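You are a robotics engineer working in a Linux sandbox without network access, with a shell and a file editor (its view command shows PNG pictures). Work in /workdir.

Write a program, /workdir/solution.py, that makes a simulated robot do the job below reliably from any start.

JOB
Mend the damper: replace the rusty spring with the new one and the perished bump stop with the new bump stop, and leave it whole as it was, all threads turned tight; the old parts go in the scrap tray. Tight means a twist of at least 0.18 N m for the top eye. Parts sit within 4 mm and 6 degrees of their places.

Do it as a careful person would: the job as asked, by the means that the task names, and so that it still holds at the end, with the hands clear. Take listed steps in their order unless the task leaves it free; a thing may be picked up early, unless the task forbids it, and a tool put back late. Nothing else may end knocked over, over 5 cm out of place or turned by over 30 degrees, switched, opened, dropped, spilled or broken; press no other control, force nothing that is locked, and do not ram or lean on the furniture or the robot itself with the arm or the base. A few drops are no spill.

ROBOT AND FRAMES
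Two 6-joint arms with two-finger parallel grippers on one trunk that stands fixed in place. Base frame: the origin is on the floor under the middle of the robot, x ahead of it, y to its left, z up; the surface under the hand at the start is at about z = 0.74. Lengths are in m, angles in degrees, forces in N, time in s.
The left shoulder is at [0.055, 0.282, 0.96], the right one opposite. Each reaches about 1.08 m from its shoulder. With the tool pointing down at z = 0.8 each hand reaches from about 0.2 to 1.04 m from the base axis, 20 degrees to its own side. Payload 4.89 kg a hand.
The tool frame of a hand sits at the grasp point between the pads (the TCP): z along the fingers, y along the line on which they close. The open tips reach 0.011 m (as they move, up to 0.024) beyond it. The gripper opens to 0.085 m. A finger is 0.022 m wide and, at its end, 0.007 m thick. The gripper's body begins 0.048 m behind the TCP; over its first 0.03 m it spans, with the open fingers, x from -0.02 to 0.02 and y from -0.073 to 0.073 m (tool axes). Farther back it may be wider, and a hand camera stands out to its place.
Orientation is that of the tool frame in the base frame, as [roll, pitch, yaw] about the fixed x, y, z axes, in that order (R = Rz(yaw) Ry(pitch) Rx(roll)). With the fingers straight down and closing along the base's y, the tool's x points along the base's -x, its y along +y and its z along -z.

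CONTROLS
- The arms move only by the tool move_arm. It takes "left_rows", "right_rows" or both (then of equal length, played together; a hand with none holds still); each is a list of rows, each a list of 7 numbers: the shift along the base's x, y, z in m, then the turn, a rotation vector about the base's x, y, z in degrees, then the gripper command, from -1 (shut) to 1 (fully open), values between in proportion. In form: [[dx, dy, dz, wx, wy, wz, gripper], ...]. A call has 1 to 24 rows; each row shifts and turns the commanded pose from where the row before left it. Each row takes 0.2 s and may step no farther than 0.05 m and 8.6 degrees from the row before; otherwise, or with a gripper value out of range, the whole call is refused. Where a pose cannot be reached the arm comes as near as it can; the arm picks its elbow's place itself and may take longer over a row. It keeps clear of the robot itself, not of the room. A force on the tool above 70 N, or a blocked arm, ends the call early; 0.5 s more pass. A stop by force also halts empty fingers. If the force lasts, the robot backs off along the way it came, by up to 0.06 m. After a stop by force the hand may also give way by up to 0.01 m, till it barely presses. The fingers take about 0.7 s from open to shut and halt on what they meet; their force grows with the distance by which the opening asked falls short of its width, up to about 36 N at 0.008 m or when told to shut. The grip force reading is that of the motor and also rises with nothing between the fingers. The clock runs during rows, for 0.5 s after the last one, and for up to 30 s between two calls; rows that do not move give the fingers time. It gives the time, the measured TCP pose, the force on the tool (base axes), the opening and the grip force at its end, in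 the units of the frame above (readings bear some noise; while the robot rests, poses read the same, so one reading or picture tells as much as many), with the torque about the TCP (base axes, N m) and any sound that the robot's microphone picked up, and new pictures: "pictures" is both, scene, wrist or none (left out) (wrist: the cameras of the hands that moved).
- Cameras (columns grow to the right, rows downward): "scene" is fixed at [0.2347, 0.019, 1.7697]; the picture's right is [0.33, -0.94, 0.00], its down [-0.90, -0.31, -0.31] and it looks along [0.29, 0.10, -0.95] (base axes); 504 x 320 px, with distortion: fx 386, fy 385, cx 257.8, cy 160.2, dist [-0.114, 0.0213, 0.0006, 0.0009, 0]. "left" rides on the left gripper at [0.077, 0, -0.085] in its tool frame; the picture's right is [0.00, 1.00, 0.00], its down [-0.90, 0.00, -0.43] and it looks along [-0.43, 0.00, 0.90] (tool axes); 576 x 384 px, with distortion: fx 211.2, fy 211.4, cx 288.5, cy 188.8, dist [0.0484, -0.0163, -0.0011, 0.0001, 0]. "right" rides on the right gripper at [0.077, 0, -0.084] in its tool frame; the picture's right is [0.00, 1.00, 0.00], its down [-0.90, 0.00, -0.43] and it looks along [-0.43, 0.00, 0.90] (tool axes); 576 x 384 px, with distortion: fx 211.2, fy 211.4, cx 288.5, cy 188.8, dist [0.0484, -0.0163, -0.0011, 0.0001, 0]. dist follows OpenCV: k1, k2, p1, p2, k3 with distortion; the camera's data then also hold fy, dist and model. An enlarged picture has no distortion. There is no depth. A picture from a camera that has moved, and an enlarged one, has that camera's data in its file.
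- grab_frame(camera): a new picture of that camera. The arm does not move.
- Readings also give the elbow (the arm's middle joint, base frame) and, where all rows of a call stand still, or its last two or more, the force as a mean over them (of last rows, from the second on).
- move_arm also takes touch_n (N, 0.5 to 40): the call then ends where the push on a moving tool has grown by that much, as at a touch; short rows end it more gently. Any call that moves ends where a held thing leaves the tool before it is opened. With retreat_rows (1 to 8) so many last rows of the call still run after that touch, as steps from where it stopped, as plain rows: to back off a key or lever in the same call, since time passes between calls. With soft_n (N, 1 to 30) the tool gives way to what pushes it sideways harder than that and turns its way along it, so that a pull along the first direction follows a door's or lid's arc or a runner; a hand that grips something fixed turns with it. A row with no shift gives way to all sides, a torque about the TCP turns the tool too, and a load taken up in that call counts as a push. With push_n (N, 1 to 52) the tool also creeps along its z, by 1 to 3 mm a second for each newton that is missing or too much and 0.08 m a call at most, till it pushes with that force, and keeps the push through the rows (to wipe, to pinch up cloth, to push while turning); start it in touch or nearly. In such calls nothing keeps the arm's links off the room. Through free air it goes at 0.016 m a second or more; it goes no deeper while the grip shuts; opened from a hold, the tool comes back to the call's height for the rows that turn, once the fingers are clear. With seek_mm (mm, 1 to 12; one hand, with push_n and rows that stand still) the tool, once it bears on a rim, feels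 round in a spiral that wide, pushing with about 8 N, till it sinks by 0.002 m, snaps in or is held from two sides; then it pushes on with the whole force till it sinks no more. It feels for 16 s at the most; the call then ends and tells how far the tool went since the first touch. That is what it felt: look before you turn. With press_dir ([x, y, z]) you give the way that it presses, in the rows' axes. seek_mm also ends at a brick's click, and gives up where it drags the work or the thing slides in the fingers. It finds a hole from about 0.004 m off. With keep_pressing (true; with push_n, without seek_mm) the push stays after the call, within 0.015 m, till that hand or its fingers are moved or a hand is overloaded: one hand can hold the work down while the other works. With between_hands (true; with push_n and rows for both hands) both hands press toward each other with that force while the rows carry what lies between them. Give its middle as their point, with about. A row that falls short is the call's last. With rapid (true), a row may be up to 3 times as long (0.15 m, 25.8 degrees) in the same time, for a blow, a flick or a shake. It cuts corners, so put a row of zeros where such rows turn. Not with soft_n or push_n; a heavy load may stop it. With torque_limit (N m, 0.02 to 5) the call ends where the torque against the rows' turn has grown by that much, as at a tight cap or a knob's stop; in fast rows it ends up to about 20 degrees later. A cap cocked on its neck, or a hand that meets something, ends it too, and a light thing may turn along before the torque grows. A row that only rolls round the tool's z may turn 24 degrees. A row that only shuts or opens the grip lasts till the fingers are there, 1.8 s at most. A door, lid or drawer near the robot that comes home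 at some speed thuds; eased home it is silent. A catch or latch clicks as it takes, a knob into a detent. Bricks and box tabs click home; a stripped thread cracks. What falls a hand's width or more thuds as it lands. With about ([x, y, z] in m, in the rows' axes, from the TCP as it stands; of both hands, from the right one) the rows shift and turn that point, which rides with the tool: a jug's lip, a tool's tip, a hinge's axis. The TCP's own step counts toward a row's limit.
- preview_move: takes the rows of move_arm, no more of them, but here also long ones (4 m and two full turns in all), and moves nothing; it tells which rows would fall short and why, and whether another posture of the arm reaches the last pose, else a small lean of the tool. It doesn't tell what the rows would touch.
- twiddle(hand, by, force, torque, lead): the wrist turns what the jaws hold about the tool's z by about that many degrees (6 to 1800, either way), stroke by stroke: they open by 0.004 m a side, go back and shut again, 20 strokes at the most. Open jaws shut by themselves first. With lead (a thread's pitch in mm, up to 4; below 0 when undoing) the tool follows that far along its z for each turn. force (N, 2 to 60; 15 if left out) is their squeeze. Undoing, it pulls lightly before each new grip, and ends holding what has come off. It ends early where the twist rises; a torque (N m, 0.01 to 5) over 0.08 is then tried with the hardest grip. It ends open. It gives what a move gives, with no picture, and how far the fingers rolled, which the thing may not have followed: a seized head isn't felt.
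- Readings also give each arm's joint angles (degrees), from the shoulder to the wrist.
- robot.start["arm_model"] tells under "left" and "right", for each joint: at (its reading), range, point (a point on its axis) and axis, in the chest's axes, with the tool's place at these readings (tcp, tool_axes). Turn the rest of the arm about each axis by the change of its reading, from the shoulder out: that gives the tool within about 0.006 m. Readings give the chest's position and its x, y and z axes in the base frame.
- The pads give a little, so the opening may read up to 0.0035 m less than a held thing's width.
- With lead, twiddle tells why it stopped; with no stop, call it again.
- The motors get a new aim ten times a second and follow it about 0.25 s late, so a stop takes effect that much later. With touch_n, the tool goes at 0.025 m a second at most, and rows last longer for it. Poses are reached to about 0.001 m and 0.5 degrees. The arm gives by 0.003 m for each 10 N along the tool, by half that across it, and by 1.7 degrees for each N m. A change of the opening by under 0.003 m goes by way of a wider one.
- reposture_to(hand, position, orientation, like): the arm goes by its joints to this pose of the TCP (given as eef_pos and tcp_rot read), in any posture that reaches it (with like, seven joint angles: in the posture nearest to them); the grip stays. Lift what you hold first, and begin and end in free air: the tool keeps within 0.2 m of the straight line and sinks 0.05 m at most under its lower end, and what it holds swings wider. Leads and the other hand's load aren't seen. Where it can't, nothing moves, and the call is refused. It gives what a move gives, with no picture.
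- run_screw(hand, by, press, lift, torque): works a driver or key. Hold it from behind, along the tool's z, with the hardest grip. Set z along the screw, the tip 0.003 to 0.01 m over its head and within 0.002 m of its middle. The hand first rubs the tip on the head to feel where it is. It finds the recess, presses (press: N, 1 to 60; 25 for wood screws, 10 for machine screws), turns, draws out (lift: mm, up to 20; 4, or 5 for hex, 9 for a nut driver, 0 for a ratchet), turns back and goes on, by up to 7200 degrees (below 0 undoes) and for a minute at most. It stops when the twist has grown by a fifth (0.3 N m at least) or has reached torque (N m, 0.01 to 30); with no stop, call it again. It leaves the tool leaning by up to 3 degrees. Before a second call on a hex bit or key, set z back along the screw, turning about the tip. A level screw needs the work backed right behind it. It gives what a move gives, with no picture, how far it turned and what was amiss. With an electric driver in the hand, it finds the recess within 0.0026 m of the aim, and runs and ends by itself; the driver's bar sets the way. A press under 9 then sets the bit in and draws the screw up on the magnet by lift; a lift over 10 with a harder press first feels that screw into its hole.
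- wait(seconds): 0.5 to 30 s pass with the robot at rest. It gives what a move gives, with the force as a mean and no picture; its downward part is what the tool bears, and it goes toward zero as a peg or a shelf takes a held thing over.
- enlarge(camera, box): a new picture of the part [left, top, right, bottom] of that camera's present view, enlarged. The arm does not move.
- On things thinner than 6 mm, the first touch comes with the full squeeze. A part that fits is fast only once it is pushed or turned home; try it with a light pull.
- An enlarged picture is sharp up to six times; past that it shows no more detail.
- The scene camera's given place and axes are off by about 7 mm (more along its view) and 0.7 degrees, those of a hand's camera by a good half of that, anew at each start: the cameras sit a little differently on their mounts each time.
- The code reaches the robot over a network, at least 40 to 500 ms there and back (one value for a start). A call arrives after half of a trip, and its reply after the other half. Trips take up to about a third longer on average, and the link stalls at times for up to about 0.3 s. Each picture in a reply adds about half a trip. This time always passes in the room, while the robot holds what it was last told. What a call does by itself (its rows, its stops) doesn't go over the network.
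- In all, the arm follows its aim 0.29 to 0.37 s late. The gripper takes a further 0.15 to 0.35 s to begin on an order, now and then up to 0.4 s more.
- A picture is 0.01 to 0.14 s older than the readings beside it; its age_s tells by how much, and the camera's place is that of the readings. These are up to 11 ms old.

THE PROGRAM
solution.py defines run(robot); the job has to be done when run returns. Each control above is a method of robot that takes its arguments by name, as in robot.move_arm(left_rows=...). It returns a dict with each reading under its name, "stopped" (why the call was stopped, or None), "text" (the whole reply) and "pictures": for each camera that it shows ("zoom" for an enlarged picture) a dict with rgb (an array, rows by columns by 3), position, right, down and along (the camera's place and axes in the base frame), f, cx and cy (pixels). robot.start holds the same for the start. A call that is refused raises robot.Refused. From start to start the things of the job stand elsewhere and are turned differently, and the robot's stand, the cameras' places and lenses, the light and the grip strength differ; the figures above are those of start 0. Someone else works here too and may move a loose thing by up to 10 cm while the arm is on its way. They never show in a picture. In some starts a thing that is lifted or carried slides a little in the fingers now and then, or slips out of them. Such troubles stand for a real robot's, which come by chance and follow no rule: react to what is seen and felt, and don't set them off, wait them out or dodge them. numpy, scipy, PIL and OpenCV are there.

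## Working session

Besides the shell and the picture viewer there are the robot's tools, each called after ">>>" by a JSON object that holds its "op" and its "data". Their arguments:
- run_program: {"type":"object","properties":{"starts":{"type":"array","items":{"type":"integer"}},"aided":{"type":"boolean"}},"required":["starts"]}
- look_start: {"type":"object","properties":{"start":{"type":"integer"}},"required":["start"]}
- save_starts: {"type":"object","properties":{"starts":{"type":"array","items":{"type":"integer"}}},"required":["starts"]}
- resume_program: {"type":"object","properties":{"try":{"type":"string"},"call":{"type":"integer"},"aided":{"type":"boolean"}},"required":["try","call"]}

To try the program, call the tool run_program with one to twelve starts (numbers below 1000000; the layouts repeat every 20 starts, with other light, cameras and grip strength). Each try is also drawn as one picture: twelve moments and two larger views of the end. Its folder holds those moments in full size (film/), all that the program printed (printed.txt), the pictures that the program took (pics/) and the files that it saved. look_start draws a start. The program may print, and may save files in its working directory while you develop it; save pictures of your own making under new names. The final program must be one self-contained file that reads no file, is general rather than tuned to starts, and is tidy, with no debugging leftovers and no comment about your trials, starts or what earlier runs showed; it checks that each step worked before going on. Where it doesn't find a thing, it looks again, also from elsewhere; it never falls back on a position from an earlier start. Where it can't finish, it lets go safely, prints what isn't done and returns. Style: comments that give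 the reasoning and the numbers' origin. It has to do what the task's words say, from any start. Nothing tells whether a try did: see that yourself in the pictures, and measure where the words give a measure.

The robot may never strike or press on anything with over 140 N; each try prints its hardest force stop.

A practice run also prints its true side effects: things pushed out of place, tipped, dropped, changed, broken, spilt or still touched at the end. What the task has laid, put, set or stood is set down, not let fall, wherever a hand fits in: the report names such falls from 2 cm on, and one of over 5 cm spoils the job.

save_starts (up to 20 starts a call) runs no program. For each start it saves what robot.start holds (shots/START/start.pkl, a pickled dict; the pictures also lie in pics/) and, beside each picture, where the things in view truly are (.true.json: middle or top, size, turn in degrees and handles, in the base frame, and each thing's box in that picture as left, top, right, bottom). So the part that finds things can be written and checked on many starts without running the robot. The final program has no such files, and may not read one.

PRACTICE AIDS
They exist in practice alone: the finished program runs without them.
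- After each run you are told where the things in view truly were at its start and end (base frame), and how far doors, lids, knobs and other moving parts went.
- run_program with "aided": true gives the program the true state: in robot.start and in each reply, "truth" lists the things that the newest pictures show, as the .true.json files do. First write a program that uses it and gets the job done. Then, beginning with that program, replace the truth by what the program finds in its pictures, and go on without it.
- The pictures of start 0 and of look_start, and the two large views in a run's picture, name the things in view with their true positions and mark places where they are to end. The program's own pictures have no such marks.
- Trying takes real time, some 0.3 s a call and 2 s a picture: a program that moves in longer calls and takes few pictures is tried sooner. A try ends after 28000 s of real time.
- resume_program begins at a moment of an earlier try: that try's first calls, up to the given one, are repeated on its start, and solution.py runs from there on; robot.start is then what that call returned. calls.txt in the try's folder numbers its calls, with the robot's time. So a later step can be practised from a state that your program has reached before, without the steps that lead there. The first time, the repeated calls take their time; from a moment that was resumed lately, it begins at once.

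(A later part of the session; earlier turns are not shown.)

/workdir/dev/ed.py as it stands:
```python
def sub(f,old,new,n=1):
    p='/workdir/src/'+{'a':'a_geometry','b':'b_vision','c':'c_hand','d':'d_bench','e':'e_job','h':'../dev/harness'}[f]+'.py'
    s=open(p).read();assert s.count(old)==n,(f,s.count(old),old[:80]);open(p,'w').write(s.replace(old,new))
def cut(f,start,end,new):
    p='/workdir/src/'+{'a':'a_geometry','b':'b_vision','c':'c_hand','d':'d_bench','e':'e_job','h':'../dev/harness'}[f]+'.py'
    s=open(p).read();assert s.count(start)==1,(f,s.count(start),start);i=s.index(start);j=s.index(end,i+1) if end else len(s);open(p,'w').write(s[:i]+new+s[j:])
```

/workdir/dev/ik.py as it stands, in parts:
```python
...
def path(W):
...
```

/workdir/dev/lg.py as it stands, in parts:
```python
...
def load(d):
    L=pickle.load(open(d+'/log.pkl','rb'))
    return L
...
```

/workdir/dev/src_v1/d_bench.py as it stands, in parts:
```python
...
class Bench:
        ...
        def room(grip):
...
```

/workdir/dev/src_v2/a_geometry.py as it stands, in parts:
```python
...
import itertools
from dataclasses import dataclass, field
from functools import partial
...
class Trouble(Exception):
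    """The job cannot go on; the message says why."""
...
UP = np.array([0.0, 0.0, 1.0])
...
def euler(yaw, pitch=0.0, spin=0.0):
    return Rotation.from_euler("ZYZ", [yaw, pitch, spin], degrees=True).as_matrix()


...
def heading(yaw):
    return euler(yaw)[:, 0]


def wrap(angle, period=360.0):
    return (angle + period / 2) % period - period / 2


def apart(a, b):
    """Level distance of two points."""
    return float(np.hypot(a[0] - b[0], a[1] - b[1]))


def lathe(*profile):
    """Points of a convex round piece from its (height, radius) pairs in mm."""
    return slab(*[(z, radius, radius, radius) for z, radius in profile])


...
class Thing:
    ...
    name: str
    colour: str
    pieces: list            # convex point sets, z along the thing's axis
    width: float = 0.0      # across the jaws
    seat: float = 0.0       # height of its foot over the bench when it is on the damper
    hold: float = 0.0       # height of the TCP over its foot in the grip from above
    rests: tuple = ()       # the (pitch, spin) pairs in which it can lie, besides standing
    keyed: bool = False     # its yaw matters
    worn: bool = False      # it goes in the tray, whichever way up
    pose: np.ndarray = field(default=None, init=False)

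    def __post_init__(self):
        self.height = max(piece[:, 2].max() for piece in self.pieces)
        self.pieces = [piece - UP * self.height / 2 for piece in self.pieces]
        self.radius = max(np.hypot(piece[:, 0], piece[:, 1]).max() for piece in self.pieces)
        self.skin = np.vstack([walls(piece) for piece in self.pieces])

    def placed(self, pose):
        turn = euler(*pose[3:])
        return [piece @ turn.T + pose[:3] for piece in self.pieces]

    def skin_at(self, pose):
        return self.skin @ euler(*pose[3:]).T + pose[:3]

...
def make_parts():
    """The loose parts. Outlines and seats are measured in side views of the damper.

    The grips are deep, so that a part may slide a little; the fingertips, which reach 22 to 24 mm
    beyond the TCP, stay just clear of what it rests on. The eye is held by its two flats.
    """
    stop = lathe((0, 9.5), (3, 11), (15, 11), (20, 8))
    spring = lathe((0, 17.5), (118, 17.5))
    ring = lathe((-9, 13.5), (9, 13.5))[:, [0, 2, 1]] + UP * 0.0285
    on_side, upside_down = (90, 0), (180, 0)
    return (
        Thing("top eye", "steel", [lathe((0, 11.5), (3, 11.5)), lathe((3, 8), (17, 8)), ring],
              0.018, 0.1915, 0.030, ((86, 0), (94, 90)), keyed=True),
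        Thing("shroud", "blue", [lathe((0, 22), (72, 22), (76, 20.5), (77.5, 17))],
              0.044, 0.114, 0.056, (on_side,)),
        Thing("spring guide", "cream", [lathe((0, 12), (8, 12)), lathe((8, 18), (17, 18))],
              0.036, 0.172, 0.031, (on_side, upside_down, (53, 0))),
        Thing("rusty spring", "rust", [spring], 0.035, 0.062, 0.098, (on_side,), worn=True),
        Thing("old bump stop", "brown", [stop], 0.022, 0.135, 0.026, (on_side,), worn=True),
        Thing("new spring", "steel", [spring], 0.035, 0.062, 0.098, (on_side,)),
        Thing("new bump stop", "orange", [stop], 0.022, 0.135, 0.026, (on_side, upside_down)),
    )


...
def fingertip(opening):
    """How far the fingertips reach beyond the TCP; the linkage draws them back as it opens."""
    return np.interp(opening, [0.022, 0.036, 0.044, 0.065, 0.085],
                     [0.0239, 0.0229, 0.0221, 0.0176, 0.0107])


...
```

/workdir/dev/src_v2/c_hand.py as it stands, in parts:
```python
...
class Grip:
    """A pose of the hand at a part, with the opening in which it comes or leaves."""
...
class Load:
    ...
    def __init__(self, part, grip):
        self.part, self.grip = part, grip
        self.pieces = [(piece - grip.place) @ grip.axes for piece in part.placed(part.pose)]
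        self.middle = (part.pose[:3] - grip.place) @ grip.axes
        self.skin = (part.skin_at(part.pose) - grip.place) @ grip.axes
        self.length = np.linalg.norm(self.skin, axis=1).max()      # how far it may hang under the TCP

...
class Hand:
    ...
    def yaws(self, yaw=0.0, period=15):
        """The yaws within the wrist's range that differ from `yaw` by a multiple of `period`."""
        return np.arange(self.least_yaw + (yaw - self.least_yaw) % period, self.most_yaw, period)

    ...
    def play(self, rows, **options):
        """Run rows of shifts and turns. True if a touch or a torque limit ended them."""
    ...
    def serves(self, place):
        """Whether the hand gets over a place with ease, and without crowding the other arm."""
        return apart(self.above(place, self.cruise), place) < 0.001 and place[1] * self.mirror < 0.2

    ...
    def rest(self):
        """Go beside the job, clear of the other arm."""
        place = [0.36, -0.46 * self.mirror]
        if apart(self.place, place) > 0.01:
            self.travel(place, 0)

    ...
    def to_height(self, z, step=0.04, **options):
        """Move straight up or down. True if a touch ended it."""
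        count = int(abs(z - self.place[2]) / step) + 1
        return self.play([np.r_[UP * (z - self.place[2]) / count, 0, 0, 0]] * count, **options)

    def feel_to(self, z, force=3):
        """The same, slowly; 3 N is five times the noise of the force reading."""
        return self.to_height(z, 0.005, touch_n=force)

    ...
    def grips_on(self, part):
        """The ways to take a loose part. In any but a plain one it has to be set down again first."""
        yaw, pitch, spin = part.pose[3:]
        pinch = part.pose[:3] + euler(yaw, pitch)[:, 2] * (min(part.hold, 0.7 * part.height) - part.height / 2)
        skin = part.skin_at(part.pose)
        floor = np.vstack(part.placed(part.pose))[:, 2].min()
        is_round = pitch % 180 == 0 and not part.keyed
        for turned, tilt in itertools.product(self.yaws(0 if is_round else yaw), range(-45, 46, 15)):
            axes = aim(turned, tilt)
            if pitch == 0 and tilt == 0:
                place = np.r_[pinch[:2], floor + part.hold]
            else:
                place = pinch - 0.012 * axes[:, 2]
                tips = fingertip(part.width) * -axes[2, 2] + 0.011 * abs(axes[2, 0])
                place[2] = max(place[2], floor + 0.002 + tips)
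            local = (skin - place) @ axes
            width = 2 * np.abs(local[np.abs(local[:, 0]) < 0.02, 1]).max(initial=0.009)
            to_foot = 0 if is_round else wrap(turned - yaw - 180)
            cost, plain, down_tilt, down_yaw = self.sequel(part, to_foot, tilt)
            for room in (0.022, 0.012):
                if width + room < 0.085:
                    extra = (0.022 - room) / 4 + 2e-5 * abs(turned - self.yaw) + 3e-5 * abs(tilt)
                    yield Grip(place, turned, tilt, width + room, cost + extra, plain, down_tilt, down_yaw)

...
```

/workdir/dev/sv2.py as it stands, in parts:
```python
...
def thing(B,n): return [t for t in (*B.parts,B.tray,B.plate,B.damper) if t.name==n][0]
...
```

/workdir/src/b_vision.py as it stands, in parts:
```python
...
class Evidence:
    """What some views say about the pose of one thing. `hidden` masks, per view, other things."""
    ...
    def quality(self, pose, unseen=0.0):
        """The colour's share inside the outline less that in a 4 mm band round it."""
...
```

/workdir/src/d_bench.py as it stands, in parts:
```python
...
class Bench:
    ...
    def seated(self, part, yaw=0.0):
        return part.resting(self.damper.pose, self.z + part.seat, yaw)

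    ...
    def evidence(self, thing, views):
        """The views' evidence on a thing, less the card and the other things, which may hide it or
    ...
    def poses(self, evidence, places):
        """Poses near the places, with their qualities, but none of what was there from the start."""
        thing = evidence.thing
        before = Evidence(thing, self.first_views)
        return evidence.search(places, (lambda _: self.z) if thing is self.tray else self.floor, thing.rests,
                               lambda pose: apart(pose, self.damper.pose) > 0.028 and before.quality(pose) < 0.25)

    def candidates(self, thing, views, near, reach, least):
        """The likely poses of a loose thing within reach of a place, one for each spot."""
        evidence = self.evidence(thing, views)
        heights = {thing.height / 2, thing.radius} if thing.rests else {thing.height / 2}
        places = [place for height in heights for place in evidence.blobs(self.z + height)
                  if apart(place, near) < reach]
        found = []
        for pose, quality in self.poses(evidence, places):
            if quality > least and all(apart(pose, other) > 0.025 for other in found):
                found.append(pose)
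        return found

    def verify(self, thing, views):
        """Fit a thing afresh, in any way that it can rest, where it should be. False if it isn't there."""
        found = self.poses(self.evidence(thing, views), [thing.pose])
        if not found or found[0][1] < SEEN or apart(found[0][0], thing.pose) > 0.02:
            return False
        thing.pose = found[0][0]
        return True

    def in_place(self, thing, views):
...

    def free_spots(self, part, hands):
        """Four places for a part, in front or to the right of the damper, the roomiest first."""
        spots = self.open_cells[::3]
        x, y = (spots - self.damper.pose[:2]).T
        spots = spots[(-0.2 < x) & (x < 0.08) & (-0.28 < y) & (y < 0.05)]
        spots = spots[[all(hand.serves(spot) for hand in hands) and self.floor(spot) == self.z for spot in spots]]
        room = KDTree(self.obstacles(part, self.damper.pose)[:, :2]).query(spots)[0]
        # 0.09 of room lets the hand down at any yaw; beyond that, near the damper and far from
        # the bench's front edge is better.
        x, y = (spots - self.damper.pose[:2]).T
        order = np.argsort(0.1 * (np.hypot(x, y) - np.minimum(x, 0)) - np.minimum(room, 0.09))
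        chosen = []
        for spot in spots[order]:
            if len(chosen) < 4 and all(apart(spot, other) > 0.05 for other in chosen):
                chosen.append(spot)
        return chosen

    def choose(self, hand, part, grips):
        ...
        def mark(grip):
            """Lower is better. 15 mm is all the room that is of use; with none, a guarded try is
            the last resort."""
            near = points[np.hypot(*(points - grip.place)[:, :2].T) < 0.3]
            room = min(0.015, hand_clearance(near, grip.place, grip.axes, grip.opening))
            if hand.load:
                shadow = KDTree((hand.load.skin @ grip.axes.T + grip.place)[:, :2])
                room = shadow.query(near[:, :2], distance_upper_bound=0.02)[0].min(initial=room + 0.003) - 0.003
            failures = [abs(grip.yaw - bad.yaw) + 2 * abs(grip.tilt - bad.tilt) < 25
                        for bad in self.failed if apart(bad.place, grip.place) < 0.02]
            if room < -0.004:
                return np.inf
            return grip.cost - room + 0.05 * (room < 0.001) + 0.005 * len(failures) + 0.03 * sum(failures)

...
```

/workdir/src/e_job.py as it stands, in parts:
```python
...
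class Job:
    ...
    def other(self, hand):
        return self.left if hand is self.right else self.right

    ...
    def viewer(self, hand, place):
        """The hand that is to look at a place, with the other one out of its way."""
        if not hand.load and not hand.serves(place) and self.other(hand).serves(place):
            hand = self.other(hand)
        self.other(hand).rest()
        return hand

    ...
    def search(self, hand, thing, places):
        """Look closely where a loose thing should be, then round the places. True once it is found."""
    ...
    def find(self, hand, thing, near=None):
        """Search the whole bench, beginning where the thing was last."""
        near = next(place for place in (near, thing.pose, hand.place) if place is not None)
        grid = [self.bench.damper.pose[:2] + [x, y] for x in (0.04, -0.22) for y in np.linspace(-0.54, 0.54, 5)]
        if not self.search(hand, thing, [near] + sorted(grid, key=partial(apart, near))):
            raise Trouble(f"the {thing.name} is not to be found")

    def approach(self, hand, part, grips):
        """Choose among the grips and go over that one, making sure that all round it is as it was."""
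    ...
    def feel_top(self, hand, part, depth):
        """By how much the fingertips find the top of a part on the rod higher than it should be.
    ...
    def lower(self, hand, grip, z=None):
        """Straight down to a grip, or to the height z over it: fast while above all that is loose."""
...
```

```bash
cd /workdir && cat src/e_*.py
```

```text
# --------------------------------------------------------------------------------------------
# The job
# --------------------------------------------------------------------------------------------

LEAD = 0.00125      # of the eye's thread
TURNS = 4           # from the first bite of that thread to snug
TRIES = 14          # for one part; righting one that has fallen takes up to three


class Job:
    def __init__(self, robot):
        self.bench = Bench()
        self.eye, self.shroud, self.guide, self.old_spring, self.old_stop, self.spring, self.stop = self.bench.parts
        self.right, self.left = Hand(robot, "right", self.bench), Hand(robot, "left", self.bench)
        self.eye_yaw = None     # as it was found

    def steps(self):
        """The right arm does not reach the whole tray, so the left one does the scrapping."""
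        right, left = self.right, self.left
        steps = [("find the damper and the parts", self.survey)]
        steps += [(f"take off the {part.name}", partial(self.move, right, part, self.park))
                  for part in (self.eye, self.shroud, self.guide)]
        steps += [(f"lay the {part.name} in the tray", partial(self.move, left, part, self.scrap))
                  for part in (self.old_spring, self.old_stop)]
        steps += [(f"fit the {part.name}", partial(self.move, right, part, self.fit))
                  for part in (self.stop, self.spring, self.guide, self.shroud)]
        return steps + [("screw the top eye tight", partial(self.move, right, self.eye, self.screw_on)),
                        ("check the tray", self.check_tray)]

    def other(self, hand):
        return self.left if hand is self.right else self.right

    # ---- The survey ----

    def survey(self):
        bench, right = self.bench, self.right
        self.left.rest()
        self.find_damper()
        for hand in (self.left, right):
            self.other(hand).rest()
            views, points = hand.calibrate(bench.under(bench.damper.pose))
            self.measure_axis(hand)
        self.eye_yaw = self.eye.pose[3]
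        excess = self.feel_top(right, self.eye, 0.02)
        if excess is None:
            raise Trouble("the top eye is not where the pictures show it")
        bench.z += excess
        self.place_stack(right.axis, self.eye_yaw)
        bench.fit_card(points)
        for thing in (bench.tray, self.spring, self.stop):
            thing.pose = next(iter(bench.candidates(thing, views, bench.damper.pose, 0.45, SEEN)), None)
            if thing.pose is None:
                self.find(right, thing)
        bench.map_clutter(views)

    def place_stack(self, axis, yaw):
        """The base plate's long side runs along the eye's flats."""
        bench = self.bench
        for fixture in (bench.plate, bench.damper):
            fixture.pose = fixture.resting(axis, bench.z, yaw)
        for part in (self.eye, self.shroud, self.guide, self.old_spring, self.old_stop):
            part.pose = bench.seated(part, yaw)

    def find_damper(self):
        """The shroud is the only blue thing at its height; the card's pictures fit one view at most."""
        floor, views = self.bench.z + self.shroud.seat, []
        for x in (0.5, 0.62, 0.38):
            for y in (-0.12, 0.08):
                self.right.go(np.array([x, y, 1.12]), 0)
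                views.append(self.right.look())
            evidence = Evidence(self.shroud, views)
            for pose, _ in evidence.search(list(evidence.blobs(floor + self.shroud.height / 2)), lambda _: floor):
                if sum(Evidence(self.shroud, [view]).quality(pose) > SEEN for view in views) > 1:
                    return self.place_stack(pose, 0.0)
        raise Trouble("the damper is not to be seen")

    def sight_eye(self, hand, yaw):
        """The pose of the eye on the rod, seen from straight above; the camera is 77 mm behind the TCP."""
        eye = self.eye
        hand.travel(hand.above(eye.pose[:3] + 0.077 * heading(yaw), hand.cruise), yaw)
        evidence = Evidence(eye, [hand.look_closely(eye)])
        pose, quality = evidence.search([eye.pose], lambda _: eye.pose[2] - eye.height / 2)[0]
        if quality < SEEN:
            raise Trouble("the top eye is not to be seen")
        return pose

    def measure_axis(self, hand):
        """Two looks from opposite sides cancel what error the camera's mount has left. Each arm
        measures for itself, since their readings differ by about 1 mm."""
        self.eye.pose = first = self.sight_eye(hand, -90 * hand.mirror)
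        second = self.sight_eye(hand, 90 * hand.mirror)
        hand.axis = (first + second)[:2] / 2
        self.place_stack(hand.axis, first[3] + wrap(second[3] - first[3], 180) / 2)

    # ---- Finding a part again ----

    def viewer(self, hand, place):
        """The hand that is to look at a place, with the other one out of its way."""
        if not hand.load and not hand.serves(place) and self.other(hand).serves(place):
            hand = self.other(hand)
        self.other(hand).rest()
        return hand

    def confirm(self, hand, thing):
        hand = self.viewer(hand, thing.pose)
        return self.bench.verify(thing, [hand.look_closely(thing) for _ in hand.vantage_points(thing.pose)])

    def search(self, hand, thing, places):
        """Look closely where a loose thing should be, then round the places. True once it is found."""
        bench, before = self.bench, thing.pose
        if before is not None and self.confirm(hand, thing):
            return True
        for place in map(bench.under, places):
            thing.pose = None
            viewer = self.viewer(hand, place)
            views = [viewer.look_at(place, 0.19) for _ in viewer.vantage_points(place)]
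            bench.refresh(views, place)
            # A small thing is a blur in these views, so even a poor fit earns a close look.
            for pose in bench.candidates(thing, views, place, 0.25, FAINT)[:3]:
                thing.pose = pose
                if self.confirm(hand, thing):
                    return True
        thing.pose = before
        return False

    def find(self, hand, thing, near=None):
        """Search the whole bench, beginning where the thing was last."""
        near = next(place for place in (near, thing.pose, hand.place) if place is not None)
        grid = [self.bench.damper.pose[:2] + [x, y] for x in (0.04, -0.22) for y in np.linspace(-0.54, 0.54, 5)]
        if not self.search(hand, thing, [near] + sorted(grid, key=partial(apart, near))):
            raise Trouble(f"the {thing.name} is not to be found")

    def approach(self, hand, part, grips):
        """Choose among the grips and go over that one, making sure that all round it is as it was."""
        grip = self.bench.choose(hand, part, grips)
        hand.opening = 0 if hand.load else grip.opening
        self.other(hand).rest()
        hand.travel(grip.place, grip.yaw, grip.tilt)
        for thing in self.bench.doubtful([hand.look()], grip.place, but=part):
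            before = thing.pose
            if self.search(hand, thing, [before]) and apart(before, thing.pose) > 0.008:
                raise Setback(f"the {thing.name} has been moved")
            self.other(hand).rest()
            hand.travel(grip.place, grip.yaw, grip.tilt)
        return grip

    def feel_top(self, hand, part, depth):
        """By how much the fingertips find the top of a part on the rod higher than it should be.
        None if they find nothing down to `depth` below that."""
        opening = 0 if part is self.eye else max(0.012, part.width - 0.014)     # astride the rod
        z = self.bench.z + part.seat + part.height + fingertip(opening)
        if apart(hand.place, hand.axis) > 0.004 or abs(hand.tilt) > 3:
            hand.travel(hand.axis, hand.yaw)
        hand.to_height(max(hand.place[2], z + SLIDE))
        hand.jaws(opening)
        hand.settle(np.r_[hand.axis, hand.place[2]], hand.yaw)
        excess = hand.place[2] - z if hand.feel_to(z - depth) else None
        hand.to_height(hand.place[2] + 0.02)
        return excess

    def feel_on_rod(self, hand, part):
        """Set a part's pose by feel if it is on the rod, and return how far it is above its seat."""
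        excess = self.feel_top(hand, part, 0.003)
        part.pose = None if excess is None else self.bench.seated(part, hand.yaw) + [0, 0, excess, 0, 0, 0]
        return excess

    # ---- Taking ----

    def move(self, hand, part, deliver, alone=False):
        """Take a part from wherever it is and deliver it; after a setback, go on from where it is then."""
        fallen = False
        for _ in range(TRIES):
            try:
                if fallen:
                    fallen = False
                    self.recover(hand, part)
                if not hand.load:
                    self.take(hand, part)
                if not hand.load.grip.plain and deliver != self.park:
                    self.park(hand, part)
                elif deliver(hand, part):
                    return
            except Setback as setback:
                if isinstance(setback, NoRoom) and (alone or hand.load):
                    raise
                print(f"Going on after a setback: {setback}.")
                fallen = isinstance(setback, Slipped)
                if not hand.load:
                    hand.jaws(max(hand.opening, part.width + 0.012))
                if hand.place[2] < hand.cruise - 0.01:
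                    hand.feel_to(hand.cruise, 15)
                if isinstance(setback, NoRoom):
                    self.make_room(hand, part)
        raise Trouble(f"the {part.name} could not be put in its place")

    def recover(self, hand, part):
        """Find a part that has slipped out: it may have fallen back on the rod, or bounced far."""
        place = hand.place
        self.other(hand).rest()
        if self.feel_on_rod(hand, part) is None:
            self.find(hand, part, place)
        elif part is self.eye:
            part.pose[3] = self.sight_eye(hand, 0)[3]

    def make_room(self, hand, part):
        """Move away the part that crowds this one, or else let the other hand fetch it."""
        bench = self.bench
        crowding = sorted((thing for thing in bench.loose() if thing not in (part, bench.tray)
                           and apart(thing.pose, part.pose) < 0.06 + (thing.height + part.height) / 2),
                          key=lambda thing: apart(thing.pose, part.pose))
        tries = [(hand, thing) for thing in crowding] + [(self.other(hand), thing) for thing in (part, *crowding)]
        for helper, thing in tries:
            try:
                return self.move(helper, thing, self.park, alone=True)
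            except NoRoom:
                if helper.load:
                    raise
        raise Trouble(f"neither hand can get at the {part.name}")

    def take(self, hand, part):
        on_rod = self.bench.on_rod(part)
        grip = self.reach_to_rod(hand, part) if on_rod else self.reach_to_bench(hand, part)
        hand.jaws(0)
        # The pads give by up to 3.5 mm.
        exact = grip.plain and not part.pose[4]
        least, most = (part.width - 0.005, part.width + 0.003) if exact else (0.012, grip.opening - 0.005)
        if not least < hand.width < most:
            self.bench.failed.append(grip)
            hand.opening = grip.opening
            part.pose = None if on_rod else part.pose
            raise Setback(f"the fingers closed to {1000 * hand.width:.0f} mm on the {part.name}")
        load = Load(part, grip)
        if on_rod and part is self.eye:
            self.unscrew(hand)
        part.pose, hand.load = None, load
        # Slowly until it is clear of the rod or of its neighbours; 15 N means that it has snagged.
        clear = self.bench.z + ROD_TOP + load.length if on_rod else hand.place[2] + 0.04
        if all(hand.feel_to(clear, 15) for _ in range(3)):
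            raise Trouble(f"the {part.name} is stuck")

    def reach_to_rod(self, hand, part):
        self.other(hand).rest()
        part.pose[:2] = hand.axis
        foot = part.pose[:3] - UP * part.height / 2
        if part is self.old_spring:
            # From the robot's side, so that a quarter turn lays it flat. 83 mm above its foot, the
            # hand passes over the new spring on the bench.
            grips = [Grip(foot + 0.083 * UP - 0.012 * aim(yaw, -65)[:, 2], yaw, -65, part.width + 0.02, down_tilt=25)
                     for yaw in (-165, -150, -135, -120)]
        else:
            yaws = [wrap(part.pose[3] + 10, 180) - 10] if part.keyed else hand.yaws()
            grips = [Grip(foot + part.hold * UP, yaw, 0, part.width + 0.02, down_yaw=90 * hand.mirror)
                     for yaw in sorted(yaws, key=lambda yaw: abs(yaw - hand.yaw))]
        grip = next((grip for grip in grips if hand.can_reach(grip)), None)
        if grip is None:
            raise Trouble(f"the {part.name} is out of reach")
        hand.opening = grip.opening
        hand.travel(grip.place, grip.yaw, grip.tilt)
        self.lower(hand, grip)
        return grip

    def reach_to_bench(self, hand, part):
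        """Bring the open fingers round a loose part, which may be moved away at any moment."""
        self.find(hand, part)
        grip = self.approach(hand, part, hand.grips_on(part))
        for z in (part.skin_at(part.pose)[:, 2].max() + 0.06, None):
            self.lower(hand, grip, z)
            if not self.bench.in_place(part, [hand.look_closely(part)]):
                self.bench.failed.append(grip)
                raise Setback(f"the {part.name} is no longer where it was")
        return grip

    def lower(self, hand, grip, z=None):
        """Straight down to a grip, or to the height z over it: fast while above all that is loose."""
        place = np.r_[grip.place[:2], grip.place[2] if z is None else z]
        hanging = hand.load.length + SLIDE if hand.load else fingertip(0)
        safe = max(self.bench.z + self.spring.height + 0.01 + hanging, grip.place[2] + 0.06, place[2])
        if hand.place[2] > safe + 0.02:
            hand.to_height(safe)
        hand.settle(np.r_[place[:2], hand.place[2]], grip.yaw, grip.tilt)
        if hand.feel_to(place[2]) and hand.place[2] > place[2] + 0.002:
            self.bench.failed.append(grip)
            raise Setback(f"the {hand.side} hand met something {1000 * (hand.place[2] - grip.place[2]):.0f} mm early")
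        if z is None:
            hand.settle(place, grip.yaw, grip.tilt)

    # ---- Putting down ----

    def set_down(self, hand, part, grips):
        """Lower the load till it bears, let go, and see how it has come to rest."""
        grip = self.approach(hand, part, grips)
        self.lower(hand, grip, grip.place[2] + SLIDE)
        if not hand.feel_to(grip.place[2] - 0.012, 2):
            self.bench.failed.append(grip)
            raise Setback(f"the {part.name} found nothing to rest on")
        part.pose = np.r_[grip.place + grip.axes @ hand.load.middle, 0, 0, 0]
        hand.jaws(grip.opening)
        hand.to_height(hand.place[2] + 0.05, 0.01)
        self.find(hand, part)

    def park(self, hand, part):
        """Put the load on a free spot that the hand which needs it next can reach."""
        load = hand.load
        spots = self.bench.free_spots(part, {hand, self.left if part.worn else self.right})
        self.set_down(hand, part, [
            load.release(spot, self.bench.z, yaw, 0.002 * rank + 4e-5 * abs(wrap(yaw - load.grip.down_yaw)))
            for rank, spot in enumerate(spots) for yaw in hand.yaws()])
        return True

    def scrap(self, hand, part):
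        """Lay the load in the tray: the spring toward the near end, which leaves the far one free."""
        bench, tray = self.bench, self.bench.tray
        along = wrap(tray.pose[3], 180)
        if part is self.old_spring:
            spots, yaws = [(-0.025, 0), (-0.01, 0), (0.01, 0)], hand.yaws(along, 180)
        else:
            spots = itertools.product((0.07, 0.08, -0.075, 0.035, -0.035, 0), (0, -0.02, 0.02))
            yaws = hand.yaws(along, 90)
        self.set_down(hand, part, [
            hand.load.release(tray.pose[:3] + euler(along) @ [x, y, 0], bench.z + TRAY_FLOOR, yaw,
                              1e-4 * rank + 2e-5 * abs(yaw))
            for rank, (x, y) in enumerate(spots) for yaw in yaws])
        return bench.in_tray(part)

    def check_tray(self):
        self.find(self.left, self.bench.tray)
        for part in (self.old_spring, self.old_stop):
            self.find(self.left, part)
            if not self.bench.in_tray(part):
                self.move(self.left, part, self.scrap)

    def thread_on(self, hand, part, yaw):
        """Lower the load on to the rod. Returns by how much it has stayed short of its seat."""
        seat = hand.load.release(hand.axis, self.bench.z + part.seat, yaw).place
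        start = seat + UP * (ROD_TOP - part.seat + SLIDE)
        hand.travel(start, yaw)
        hand.settle(start, yaw)
        for _ in range(3):
            hand.feel_to(seat[2] - 0.003)
            if hand.place[2] < seat[2] + 0.0015:
                break
            hand.seek()
            if part is self.eye:        # its thread holds it up
                break
        return hand.place[2] - seat[2]

    def fit(self, hand, part):
        """Put the load on the rod, and feel that its top is as high as it should be."""
        # On the rod's tip a part is short by all of the rod above its seat; less is a slide in the fingers.
        if self.thread_on(hand, part, 90) > 0.55 * (ROD_TOP - part.seat):
            hand.load.grip.plain = False
            raise Setback(f"the {part.name} did not go on the rod")
        part.pose = self.bench.seated(part)
        hand.jaws(part.width + 0.016)
        excess = self.feel_on_rod(hand, part)
        return excess is not None and excess < 0.002

    # ---- The eye's thread ----

    def regrip_eye(self, hand, yaw):
        """Let go of the eye, turn the hand back to `yaw` and take it again."""
        place = np.r_[hand.axis, self.eye.pose[2] - self.eye.height / 2 + self.eye.hold]
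        hand.jaws(0.045)                # clears the ring's corners
        hand.roll(yaw - hand.yaw)
        hand.go(place, yaw)
        hand.settle(place, yaw)
        hand.jaws(0)
        if abs(hand.width - self.eye.width) > 0.004:
            raise Setback("the fingers missed the top eye's flats")

    def follow_eye(self, hand, yaw):
        """Note the turn that the hand has given the eye since it stood at `yaw`."""
        self.eye.pose[2] = max(self.eye.pose[2] + LEAD * (hand.yaw - yaw) / 360, self.bench.seated(self.eye)[2])
        self.eye.pose[3] = hand.yaw

    def comes_off(self, hand):
        """A pull of 3 mm: about 10 N on an eye that its thread holds, which then stays where it is."""
        z = hand.place[2]
        hand.play([np.r_[UP * 0.003, 0, 0, 0]])
        if hand.place[2] > z + 0.0018:
            return True
        hand.play([np.r_[UP * -0.003, 0, 0, 0]])
        return False

    def unscrew(self, hand):
        """Half turns, since the eye can be held only by its flats."""
        for stroke in range(4 * TURNS):
            yaw = hand.yaw
            if stroke == 0:
                hand.roll(24, step=4)   # slowly while it is tight
            hand.roll(90 - hand.yaw, LEAD * (90 - yaw) / 360)
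            self.follow_eye(hand, yaw)
            if self.comes_off(hand):
                return
            self.regrip_eye(hand, -90)
        raise Trouble("the top eye does not come off")

    def screw_on(self, hand, eye):
        # The thread bites at any angle. It is snug (0.1 N m) after whole turns and as tight as it
        # was (0.36 N m) 24 degrees later, so from this yaw the eye ends facing as it did.
        start = np.clip(114 + wrap(self.eye_yaw + 24 - 114, 180), 105, 160)
        self.thread_on(hand, eye, start)
        snug = self.turn_in(hand, start - 180)
        if self.comes_off(hand):
            hand.load.grip.plain = False
            raise Setback("the top eye's thread did not bite")
        hand.load = None
        eye.pose = self.bench.seated(eye, hand.yaw) + [0, 0, (TURNS - 0.5) * LEAD, 0, 0, 0]
        for _ in range(4 * TURNS):
            if snug and self.tighten(hand):
                break
            if hand.yaw < start - 170:
                self.regrip_eye(hand, hand.yaw + 180)
            yaw = hand.yaw
            snug = self.turn_in(hand, start - 180)
            self.follow_eye(hand, yaw)
        else:
            raise Trouble("the top eye does not get tight")
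        hand.jaws(0.045)
        excess = self.feel_on_rod(hand, eye)
        return excess is not None and excess < 0.002

    def turn_in(self, hand, yaw):
        """One stroke under a light push. True if the eye has come snug."""
        return hand.roll(yaw - hand.yaw, step=15.5, push_n=4, torque_limit=0.1) or hand.twist > 0.1

    def tighten(self, hand):
        """Turn on in small steps, to well over the 0.18 N m asked and short of the 0.85 N m at which
        the flats force the fingers open."""
        while hand.yaw > hand.least_yaw:
            hand.roll(-2.5)
            facing = wrap(hand.yaw - self.eye_yaw, 180) < 1.5
            if hand.twist > (0.3 if facing else 0.55):
                return True
        return False

    # ---- The end ----

    def withdraw(self):
        """Set down what is still held and take both hands away."""
        for hand in (self.right, self.left):
            try:
                if hand.load:
                    hand.travel(self.bench.free_spots(hand.load.part, [hand])[0], hand.yaw)
                    hand.feel_to(self.bench.z)
                hand.jaws(min(hand.width + 0.02, 0.085))
                hand.rest()
            except Trouble as trouble:
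                print(f"While drawing back: {trouble}.")


def run(robot):
    job = Job(robot)
    steps = job.steps()
    try:
        while steps:
            steps[0][1]()
            steps.pop(0)
        print("The damper is mended and the old parts are in the tray.")
    except (Trouble, robot.Refused) as trouble:
        print(f"Stopped: {trouble}.")
        print("Not done: " + "; ".join(name for name, _ in steps) + ".")
    job.withdraw()
```

```bash
cd /workdir && cat dev/build.sh dev/harness.py dev/drops.py dev/ed.py dev/lo.sh; ls runs | tail -30
```

```text
#!/bin/bash
# build.sh [final | extra files]
cd /workdir
if [ "$1" = final ]; then cat src/[a-e]_*.py > solution.py; else cat src/[a-e]_*.py dev/harness.py "$@" > solution.py; fi
python -c "import ast;ast.parse(open('solution.py').read())" && wc -l solution.py


# ======================= dev harness (not part of the final program) =======================
import sys,pickle,time,traceback
TN={'top eye':'top eye','shroud':'blue shroud','spring guide':'spring guide','rusty spring':'rusty spring','old bump stop':'perished bump stop','new spring':'new spring','new bump stop':'new bump stop','scrap tray':'scrap tray'}
TRUTH={};LOG=[];NOW=[0.0,0];STACK=[]
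np.set_printoptions(precision=1,suppress=True,linewidth=200)
def say(*a): print(f'{NOW[0]:6.1f} #{NOW[1]:<4d}'+' '*len(STACK),*a)
class Proxy:
    def __init__(s,r): s._r=r;s.start=r.start;s.Refused=r.Refused;s.eat(r.start)
    def eat(s,rep):
        if 't' in rep: NOW[0]=rep['t']
        for t in rep.get('truth') or []:
            if 'centre' in t and t['name'] in TN.values():
                o=TRUTH.get(t['name']);held=[TN[h.load.part.name] for h in HANDS if h.load]
                if o and t['name'] not in held and not o.get('held') and np.linalg.norm(np.subtract(o['centre'],t['centre']))>0.006: say('MOVED',t['name'],o['centre'],t['centre'],'tilt',t['tilt'])
                TRUTH[t['name']]=dict(t,held=t['name'] in held)
    def __getattr__(s,n):
        f=getattr(s._r,n)
        def g(**k):
            rep=f(**k);NOW[1]+=1;s.eat(rep);s.rep=rep
            if n=='move_arm':
                t=' | '.join(l for l in rep['text'].split('\n') if not l.startswith(('left_','right_','chest','t:','right joints','left joints')))
                if t and 'as was asked' not in t and 'torque grew' not in t: say('>>',t[:230])
            return rep
        return g
HANDS=[]
def err(thing):
    t=TRUTH.get(TN.get(thing.name))
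    if thing.pose is None: return 'none'
    if not t: return str(thing.pose)
    s=f"err {(thing.pose[:3]-t['centre'])*1e3} rest {thing.pose[4:]} tilt {t['tilt']}"
    if thing.keyed: s+=f" yaw {wrap(thing.pose[3]-t['yaw']-(90 if 'tray' in thing.name else 0),180):.1f}"
    return s
def fmt(x):
    if isinstance(x,Thing): return x.name
    if isinstance(x,Hand): return x.side
    if isinstance(x,Grip): return f'G({x.place*1e3} y{x.yaw:.0f} t{x.tilt:.0f} o{x.opening*1e3:.0f} d{x.down_tilt:.0f} p{int(x.plain)})'
    if isinstance(x,(float,np.floating)): return f'{x:.4f}'
    if isinstance(x,(bool,np.bool_,int,str)): return str(x)
    return ''
def hook(cls,name,pre=False,post=None):
    f=getattr(cls,name)
    def g(self,*a,**k):
        label=name+' '+' '.join(filter(None,map(fmt,a)))
        if pre: say('>',label)
        STACK.append(name);t0=time.process_time()
        try: r=f(self,*a,**k)
        finally: STACK.pop()
        x=post(self,r,*a) if post else ''
        if x is not None: say(label,'->',fmt(r),x,f'cpu {time.process_time()-t0:.1f}' if time.process_time()-t0>3 else '')
        return r
    setattr(cls,name,g)
for n in('move','survey','make_room','check_tray','withdraw'): hook(Job,n,True,lambda *a:None)
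hook(Job,'find_damper',post=lambda s,r:err(s.shroud))
hook(Job,'measure_axis',post=lambda s,r,h:err(s.eye))
hook(Job,'search',post=lambda s,r,h,t,*a:err(t)+' q '+QUAL[0])
hook(Job,'confirm',post=lambda s,r,h,t:None if r else err(t)+' q '+QUAL[0])
hook(Job,'feel_top')
hook(Job,'thread_on',post=lambda s,r,h,*a:f'xy {(h.place[:2]-h.axis)*1e3}')
hook(Job,'take',post=lambda s,r,h,t:f'w {h.width}')
hook(Job,'tighten',post=lambda s,r,h:f'yaw {h.yaw:.1f} T {h.twist}')
hook(Job,'turn_in',post=lambda s,r,h,y:f'yaw {h.yaw:.1f} T {h.twist} z {h.place[2]}' if r else None)
hook(Bench,'choose')
hook(Bench,'candidates',post=lambda s,r,t,*a:str([np.r_[p[:2]*1e3,p[3:]].round().tolist() for p in r[:4]])+' true '+str(TRUTH.get(TN[t.name],{}).get('centre')))
hook(Bench,'doubtful',post=lambda s,r,*a:'; '.join(t.name+' '+err(t) for t in r) or None)
QUAL=[0];_poses=Bench.poses
def poses(s,e,p):
    r=_poses(s,e,p);QUAL[0]=' '.join(f'{q:.2f}@{int(x[4])}' for x,q in r[:3]);return r
Bench.poses=poses
hook(Bench,'in_place',post=lambda s,r,t,v:None if r or 'doubtful' in STACK else err(t))
_vinit=View.__init__
def vinit(v,p,mount,fingers=()):
    q=dict(p);q['rgb']=cv2.imencode('.png',p['rgb'])[1];B=JOB[0].bench;s=min(HANDS,key=lambda h:np.linalg.norm(h.place-p['position']))
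    LOG.append(dict(tag='/'.join(STACK),call=NOW[1],hand=s.side,pic=q,truth=s.robot.rep.get('truth'),mount=mount,fingers=[f.astype(np.float32) for f in fingers],p=s.place,axes=s.axes,w=s.width,
        poses={t.name:t.pose.copy() for t in B.known()},card=B.card,z=B.z,cells=(B.clutter,B.open_cells)))
    _vinit(v,p,mount,fingers)
View.__init__=vinit
JOB=[];_init=Job.__init__
def init(s,r): _init(s,r);JOB[:]=[s];HANDS[:]=[s.right,s.left]
Job.__init__=init
_run=run
def run(robot):
    out=sys.stdout;sys.stdout=open('out.txt','w',buffering=1)
    try: _run(Proxy(robot))
    except Exception: traceback.print_exc(file=sys.stdout)
    finally:
        pickle.dump(LOG,open('log.pkl','wb'));say('end');sys.stdout=out
        print(''.join(l.replace('Going on after a setback: ','') for l in open('out.txt') if l[:1].isalpha())[-260:])


# ---- recovery practice (dev only): let go of parts during carries. DROPS = {name: [first carry, second carry]} ----
TRIES=60
RNG=np.random.default_rng(SEED);SINCE=[0]
def drop(job,hand,part):
    B=job.bench;D=B.damper.pose[:2]
    r=np.random.default_rng(int(RNG.integers(1e6))+int(abs(hand.mount[3])*1e8))
    to=D+(np.array([r.uniform(-.08,.05),r.uniform(-.2,-.08)]) if hand.side=='right' else np.array([r.uniform(-.08,.05),r.uniform(.08,.18)]))
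    if apart(hand.place,D)>.05: hand.travel(to,hand.yaw);to=D
    hand.to_height(hand.cruise)
    rows=hand.rows_through([(np.r_[to,hand.cruise],hand.yaw,hand.tilt)],.04,7)+[np.zeros(6)]*4
    k=int(r.integers(0,max(1,len(rows)-6)));c=min(1,2*(hand.width+.008)/.085-1)
    at=hand.place
    rep=hand.robot.move_arm(**{hand.side+'_rows':[[*map(float,x),float(c) if i>=k else -1.] for i,x in enumerate(rows)]});hand.note(rep)
    say('FORCED DROP',part.name,'from',(at[:2]-D)*1e3,'to',(to-D)*1e3,'row',k,'of',len(rows)-4,'D',D*1e3)
    SINCE[0]=0;hand.load=None;hand.robot.wait(seconds=2);raise Slipped(f'the {part.name} was dropped')
_move=Job.move;SEENP={};_take=Job.take
def take(job,h,p):
    SINCE[0]+=1
    if SINCE[0]>8: raise Trouble('dev: too many takes')
    return _take(job,h,p)
Job.take=take
def move(job,hand,part,deliver,alone=False):
    if alone: return _move(job,hand,part,deliver,alone)
    SINCE[0]=0;i=SEENP[part.name]=SEENP.get(part.name,-1)+1
    left=[(DROPS.get(part.name,[])+[0,0,0])[min(i,2)]]
    def d(h,p):
        if left[0]: left[0]-=1;drop(job,h,p)
        return deliver(h,p)
    _move(job,hand,part,d if left[0] else deliver)
    if STOP_AFTER==(part.name,i): raise Trouble('dev: done')
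Job.move=move
def sub(f,old,new,n=1):
    p='/workdir/src/'+{'a':'a_geometry','b':'b_vision','c':'c_hand','d':'d_bench','e':'e_job','h':'../dev/harness'}[f]+'.py'
    s=open(p).read();assert s.count(old)==n,(f,s.count(old),old[:80]);open(p,'w').write(s.replace(old,new))
def cut(f,start,end,new):
    p='/workdir/src/'+{'a':'a_geometry','b':'b_vision','c':'c_hand','d':'d_bench','e':'e_job','h':'../dev/harness'}[f]+'.py'
    s=open(p).read();assert s.count(start)==1,(f,s.count(start),start);i=s.index(start);j=s.index(end,i+1) if end else len(s);open(p,'w').write(s[:i]+new+s[j:])
#!/bin/bash
# lo.sh run start [pattern to begin at] : compact log
sed -n "/${3:-FORCED}/,\$p" runs/$1_start$2/out.txt | grep -v -E "^Not done|feel_top.*->   $|withdraw| end$|heard: thud$" | sed -E 's/^ *[0-9.]+ //; s/ +/ /g; s/Going on after a setback/SB/; s/(right|left) (top|spring|new|old|rusty|shroud)/\1 \2/; s/0.2500 0.2700 //; s/0.1300 0.4500 //; s/\.0([],])/\1/g; s/; the commanded.*//; s/ cpu .*//' | cut -c1-150
015_start27
015_start29
015_start30
016_start2
017_start2
018_start2
019_start10
019_start12
019_start14
019_start16
019_start5
019_start7
020_start10
020_start14
020_start16
020_start5
021_start0
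021_start1
021_start11
021_start3
021_start4
021_start6
021_start8
021_start9
022_start0
022_start1
022_start3
022_start4
022_start6
022_start8
## context 2
plan: right hand does everything; generic silhouette fit; rusty spring gripped at tilt -65, laid at +25; lying parts: pick +30, set down -60.
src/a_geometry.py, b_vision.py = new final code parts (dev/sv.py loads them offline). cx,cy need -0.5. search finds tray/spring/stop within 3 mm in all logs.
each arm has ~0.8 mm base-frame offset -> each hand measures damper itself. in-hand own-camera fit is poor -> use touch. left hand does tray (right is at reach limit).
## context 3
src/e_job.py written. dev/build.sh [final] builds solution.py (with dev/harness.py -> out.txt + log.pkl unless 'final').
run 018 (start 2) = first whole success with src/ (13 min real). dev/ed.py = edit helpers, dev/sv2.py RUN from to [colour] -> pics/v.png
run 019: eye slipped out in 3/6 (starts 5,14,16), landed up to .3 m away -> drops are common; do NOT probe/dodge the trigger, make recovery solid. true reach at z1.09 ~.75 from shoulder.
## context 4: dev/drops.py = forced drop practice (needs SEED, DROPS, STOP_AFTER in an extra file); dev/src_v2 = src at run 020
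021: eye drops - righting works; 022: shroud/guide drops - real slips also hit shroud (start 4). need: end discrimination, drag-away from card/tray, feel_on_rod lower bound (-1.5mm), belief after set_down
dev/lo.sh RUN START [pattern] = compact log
```

```bash
cd /workdir && cp -r src dev/src_v3 && cat > /tmp/e1.py <<'EOF'
import sys;sys.path.insert(0,'/workdir/dev')
from ed import *
# stop profile, probes, belief
sub('a','''    worn: bool = False      # it goes in the tray, whichever way up
    pose: np.ndarray = field(default=None, init=False)

    def __post_init__(self):
''','''    worn: bool = False      # it goes in the tray, whichever way up
    probe: float = None     # an opening in which the fingertips bear on its top but not on its foot

    def __post_init__(self):
        self.pose = None
        self.up = UP            # the way in which its top is known to point; zeros after a tumble
''')
sub('a','from dataclasses import dataclass, field','from dataclasses import dataclass')
sub('a','''    stop = lathe((0, 9.5), (3, 11), (15, 11), (20, 8))
''','''    stop = [lathe((0, 11), (6.8, 11), (8.6, 9.6)), lathe((8.6, 9.6), (10.8, 10.5), (15.3, 10.5), (20, 7.4))]
''')
sub('a','"brown", [stop],','"brown", stop,');sub('a','"orange", [stop],','"orange", stop,')
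sub('a','0.044, 0.114, 0.056, (on_side,)),','0.044, 0.114, 0.056, (on_side, upside_down), probe=0.0),')
sub('a','(on_side, upside_down, (53, 0))),','(on_side, upside_down, (53, 0)), probe=0.031),')
sub('a','''def wrap(angle''','''def axis_of(pose):
    return euler(*pose[3:5])[:, 2]


def wrap(angle''')
sub('c','''        self.skin = (part''','''        self.up = part.up @ grip.axes
        self.skin = (part''')
sub('c','part.pose[:3] + euler(yaw, pitch)[:, 2] * (min','part.pose[:3] + axis_of(part.pose) * (min')
cut('d','''        before = Evidence(thing, self.first_views)''','''    def candidates''','''        before = Evidence(thing, self.first_views)

        def allowed(pose):
            # A part's two ends look much alike, so what is known of them outweighs the pictures.
            return (apart(pose, self.damper.pose) > 0.028 and axis_of(pose) @ thing.up > -0.5
                    and before.quality(pose) < 0.25)

        return evidence.search(places, (lambda _: self.z) if thing is self.tray else self.floor, thing.rests, allowed)

''')
sub('d','''        thing.pose = found[0][0]
        return True''','''        thing.pose = found[0][0]
        thing.up = axis_of(thing.pose) * (axis_of(thing.pose) @ thing.up > 0.7)
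        return True''')
sub('d','''            if room < -0.004:''','''            if room < 0.005 * len(failures) - 0.004:''')
sub('d','''            """Lower is better. 15 mm is all the room that is of use; with none, a guarded try is
            the last resort."""''','''            """Lower is better. 15 mm is all the room that is of use; with none, a guarded try is
            the last resort. Each failure at a place asks for more room there."""''')
sub('d','''    def free_spots(self, part, hands):
        """Four places for a part, in front or to the right of the damper, the roomiest first."""''','''    def way_out(self, part):
        """The yaw in which a step of 30 mm gains a part the most room."""
        obstacles = KDTree(self.obstacles(part, part.pose))
        skin = part.skin_at(part.pose)
        return max(range(0, 360, 15), key=lambda yaw: obstacles.query(skin + 0.03 * heading(yaw))[0].min())

    def free_spots(self, part, hands, enough=0.09):
        """Four places for a part, in front or to the right of the damper, the roomiest first."""''')
sub('d','np.minimum(room, 0.09))','np.minimum(room, enough))')
sub('e','''        excess = self.feel_top(hand, part, 0.003)
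        part.pose = None if excess is None else self.bench.seated(part, hand.yaw) + [0, 0, excess, 0, 0, 0]
        return excess
''','''        excess = self.feel_top(hand, part, 0.003)
        if excess is None or excess < -0.0015:      # the guide's top is only 2.4 mm under the shroud's
            part.pose = None
            return None
        part.pose = self.bench.seated(part, hand.yaw) + [0, 0, excess, 0, 0, 0]
        return excess

    def feel_way_up(self, hand, part):
        """Tell by touch which end of a standing part is up."""
        place = part.pose[:3] + UP * (part.height / 2 + fingertip(part.probe))
        grip = self.approach(hand, part, [Grip(place, yaw, 0, part.probe, 2e-5 * abs(yaw)) for yaw in hand.yaws()])
        self.lower(hand, grip, place[2] + 0.01)
        part.up = UP if hand.feel_to(place[2] - 0.005, 2) else -UP
        self.find(hand, part)
''')
sub('e','''        place = hand.place
        self.other(hand).rest()
        if self.feel_on_rod''','''        place, part.up = hand.place, np.zeros(3)
        self.other(hand).rest()
        if self.feel_on_rod''')
sub('e','''        raise Trouble(f"neither hand can get at the {part.name}")
''','''        self.drag(hand if hand.serves(part.pose) else self.viewer(hand, part.pose), part)

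    def drag(self, hand, part):
        """Draw a part into the open with the shut fingertips on its top. One that rolls goes half
        as far as they do, and so stays under their 22 mm."""
        self.find(hand, part)
        yaw, skin = self.bench.way_out(part), part.skin_at(part.pose)
        top = skin[skin[:, 2] > skin[:, 2].max() - 0.001].mean(axis=0)
        place = top + UP * fingertip(0) - 0.008 * heading(yaw)
        self.bench.failed.clear()
        grip = self.approach(hand, part, [Grip(place, yaw, 0, 0) for yaw in hand.yaws(yaw, 180)])
        self.lower(hand, grip, place[2] + 0.01)
        if hand.feel_to(place[2] - 0.005, 2):
            hand.play([np.r_[0.004 * heading(yaw), 0, 0, 0]] * 8, push_n=3)
        hand.to_height(hand.place[2] + 0.02, 0.005)
''')
sub('e','''        """Move away the part that crowds this one, or else let the other hand fetch it."""''','''        """Move away a part that crowds this one, let the other hand fetch it, or else drag it."""''')
sub('e','''            hand.opening = grip.opening
            part.pose = None if on_rod else part.pose
''','''            hand.opening = grip.opening
            part.pose, part.up = None if on_rod else part.pose, np.zeros(3)
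''')
sub('e','''        self.find(hand, part)
        grip = self.approach(hand, part, hand.grips_on(part))''','''        self.find(hand, part)
        if part.probe is not None and part.pose[4] % 180 == 0 and not part.up.any():
            self.feel_way_up(hand, part)
        grip = self.approach(hand, part, hand.grips_on(part))''')
sub('e','''        part.pose = np.r_[grip.place + grip.axes @ hand.load.middle, 0, 0, 0]
''','''        part.pose = np.r_[grip.place + grip.axes @ hand.load.middle, 0, 0, 0]
        part.up = grip.axes @ hand.load.up
''')
EOF
python /tmp/e1.py && grep -n "spots = self.bench.free_spots" -B4 -A6 src/e_job.py
```

```text
328-
329-    def park(self, hand, part):
330-        """Put the load on a free spot that the hand which needs it next can reach."""
331-        load = hand.load
332:        spots = self.bench.free_spots(part, {hand, self.left if part.worn else self.right})
333-        self.set_down(hand, part, [
334-            load.release(spot, self.bench.z, yaw, 0.002 * rank + 4e-5 * abs(wrap(yaw - load.grip.down_yaw)))
335-            for rank, spot in enumerate(spots) for yaw in hand.yaws()])
336-        return True
337-
338-    def scrap(self, hand, part):
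```

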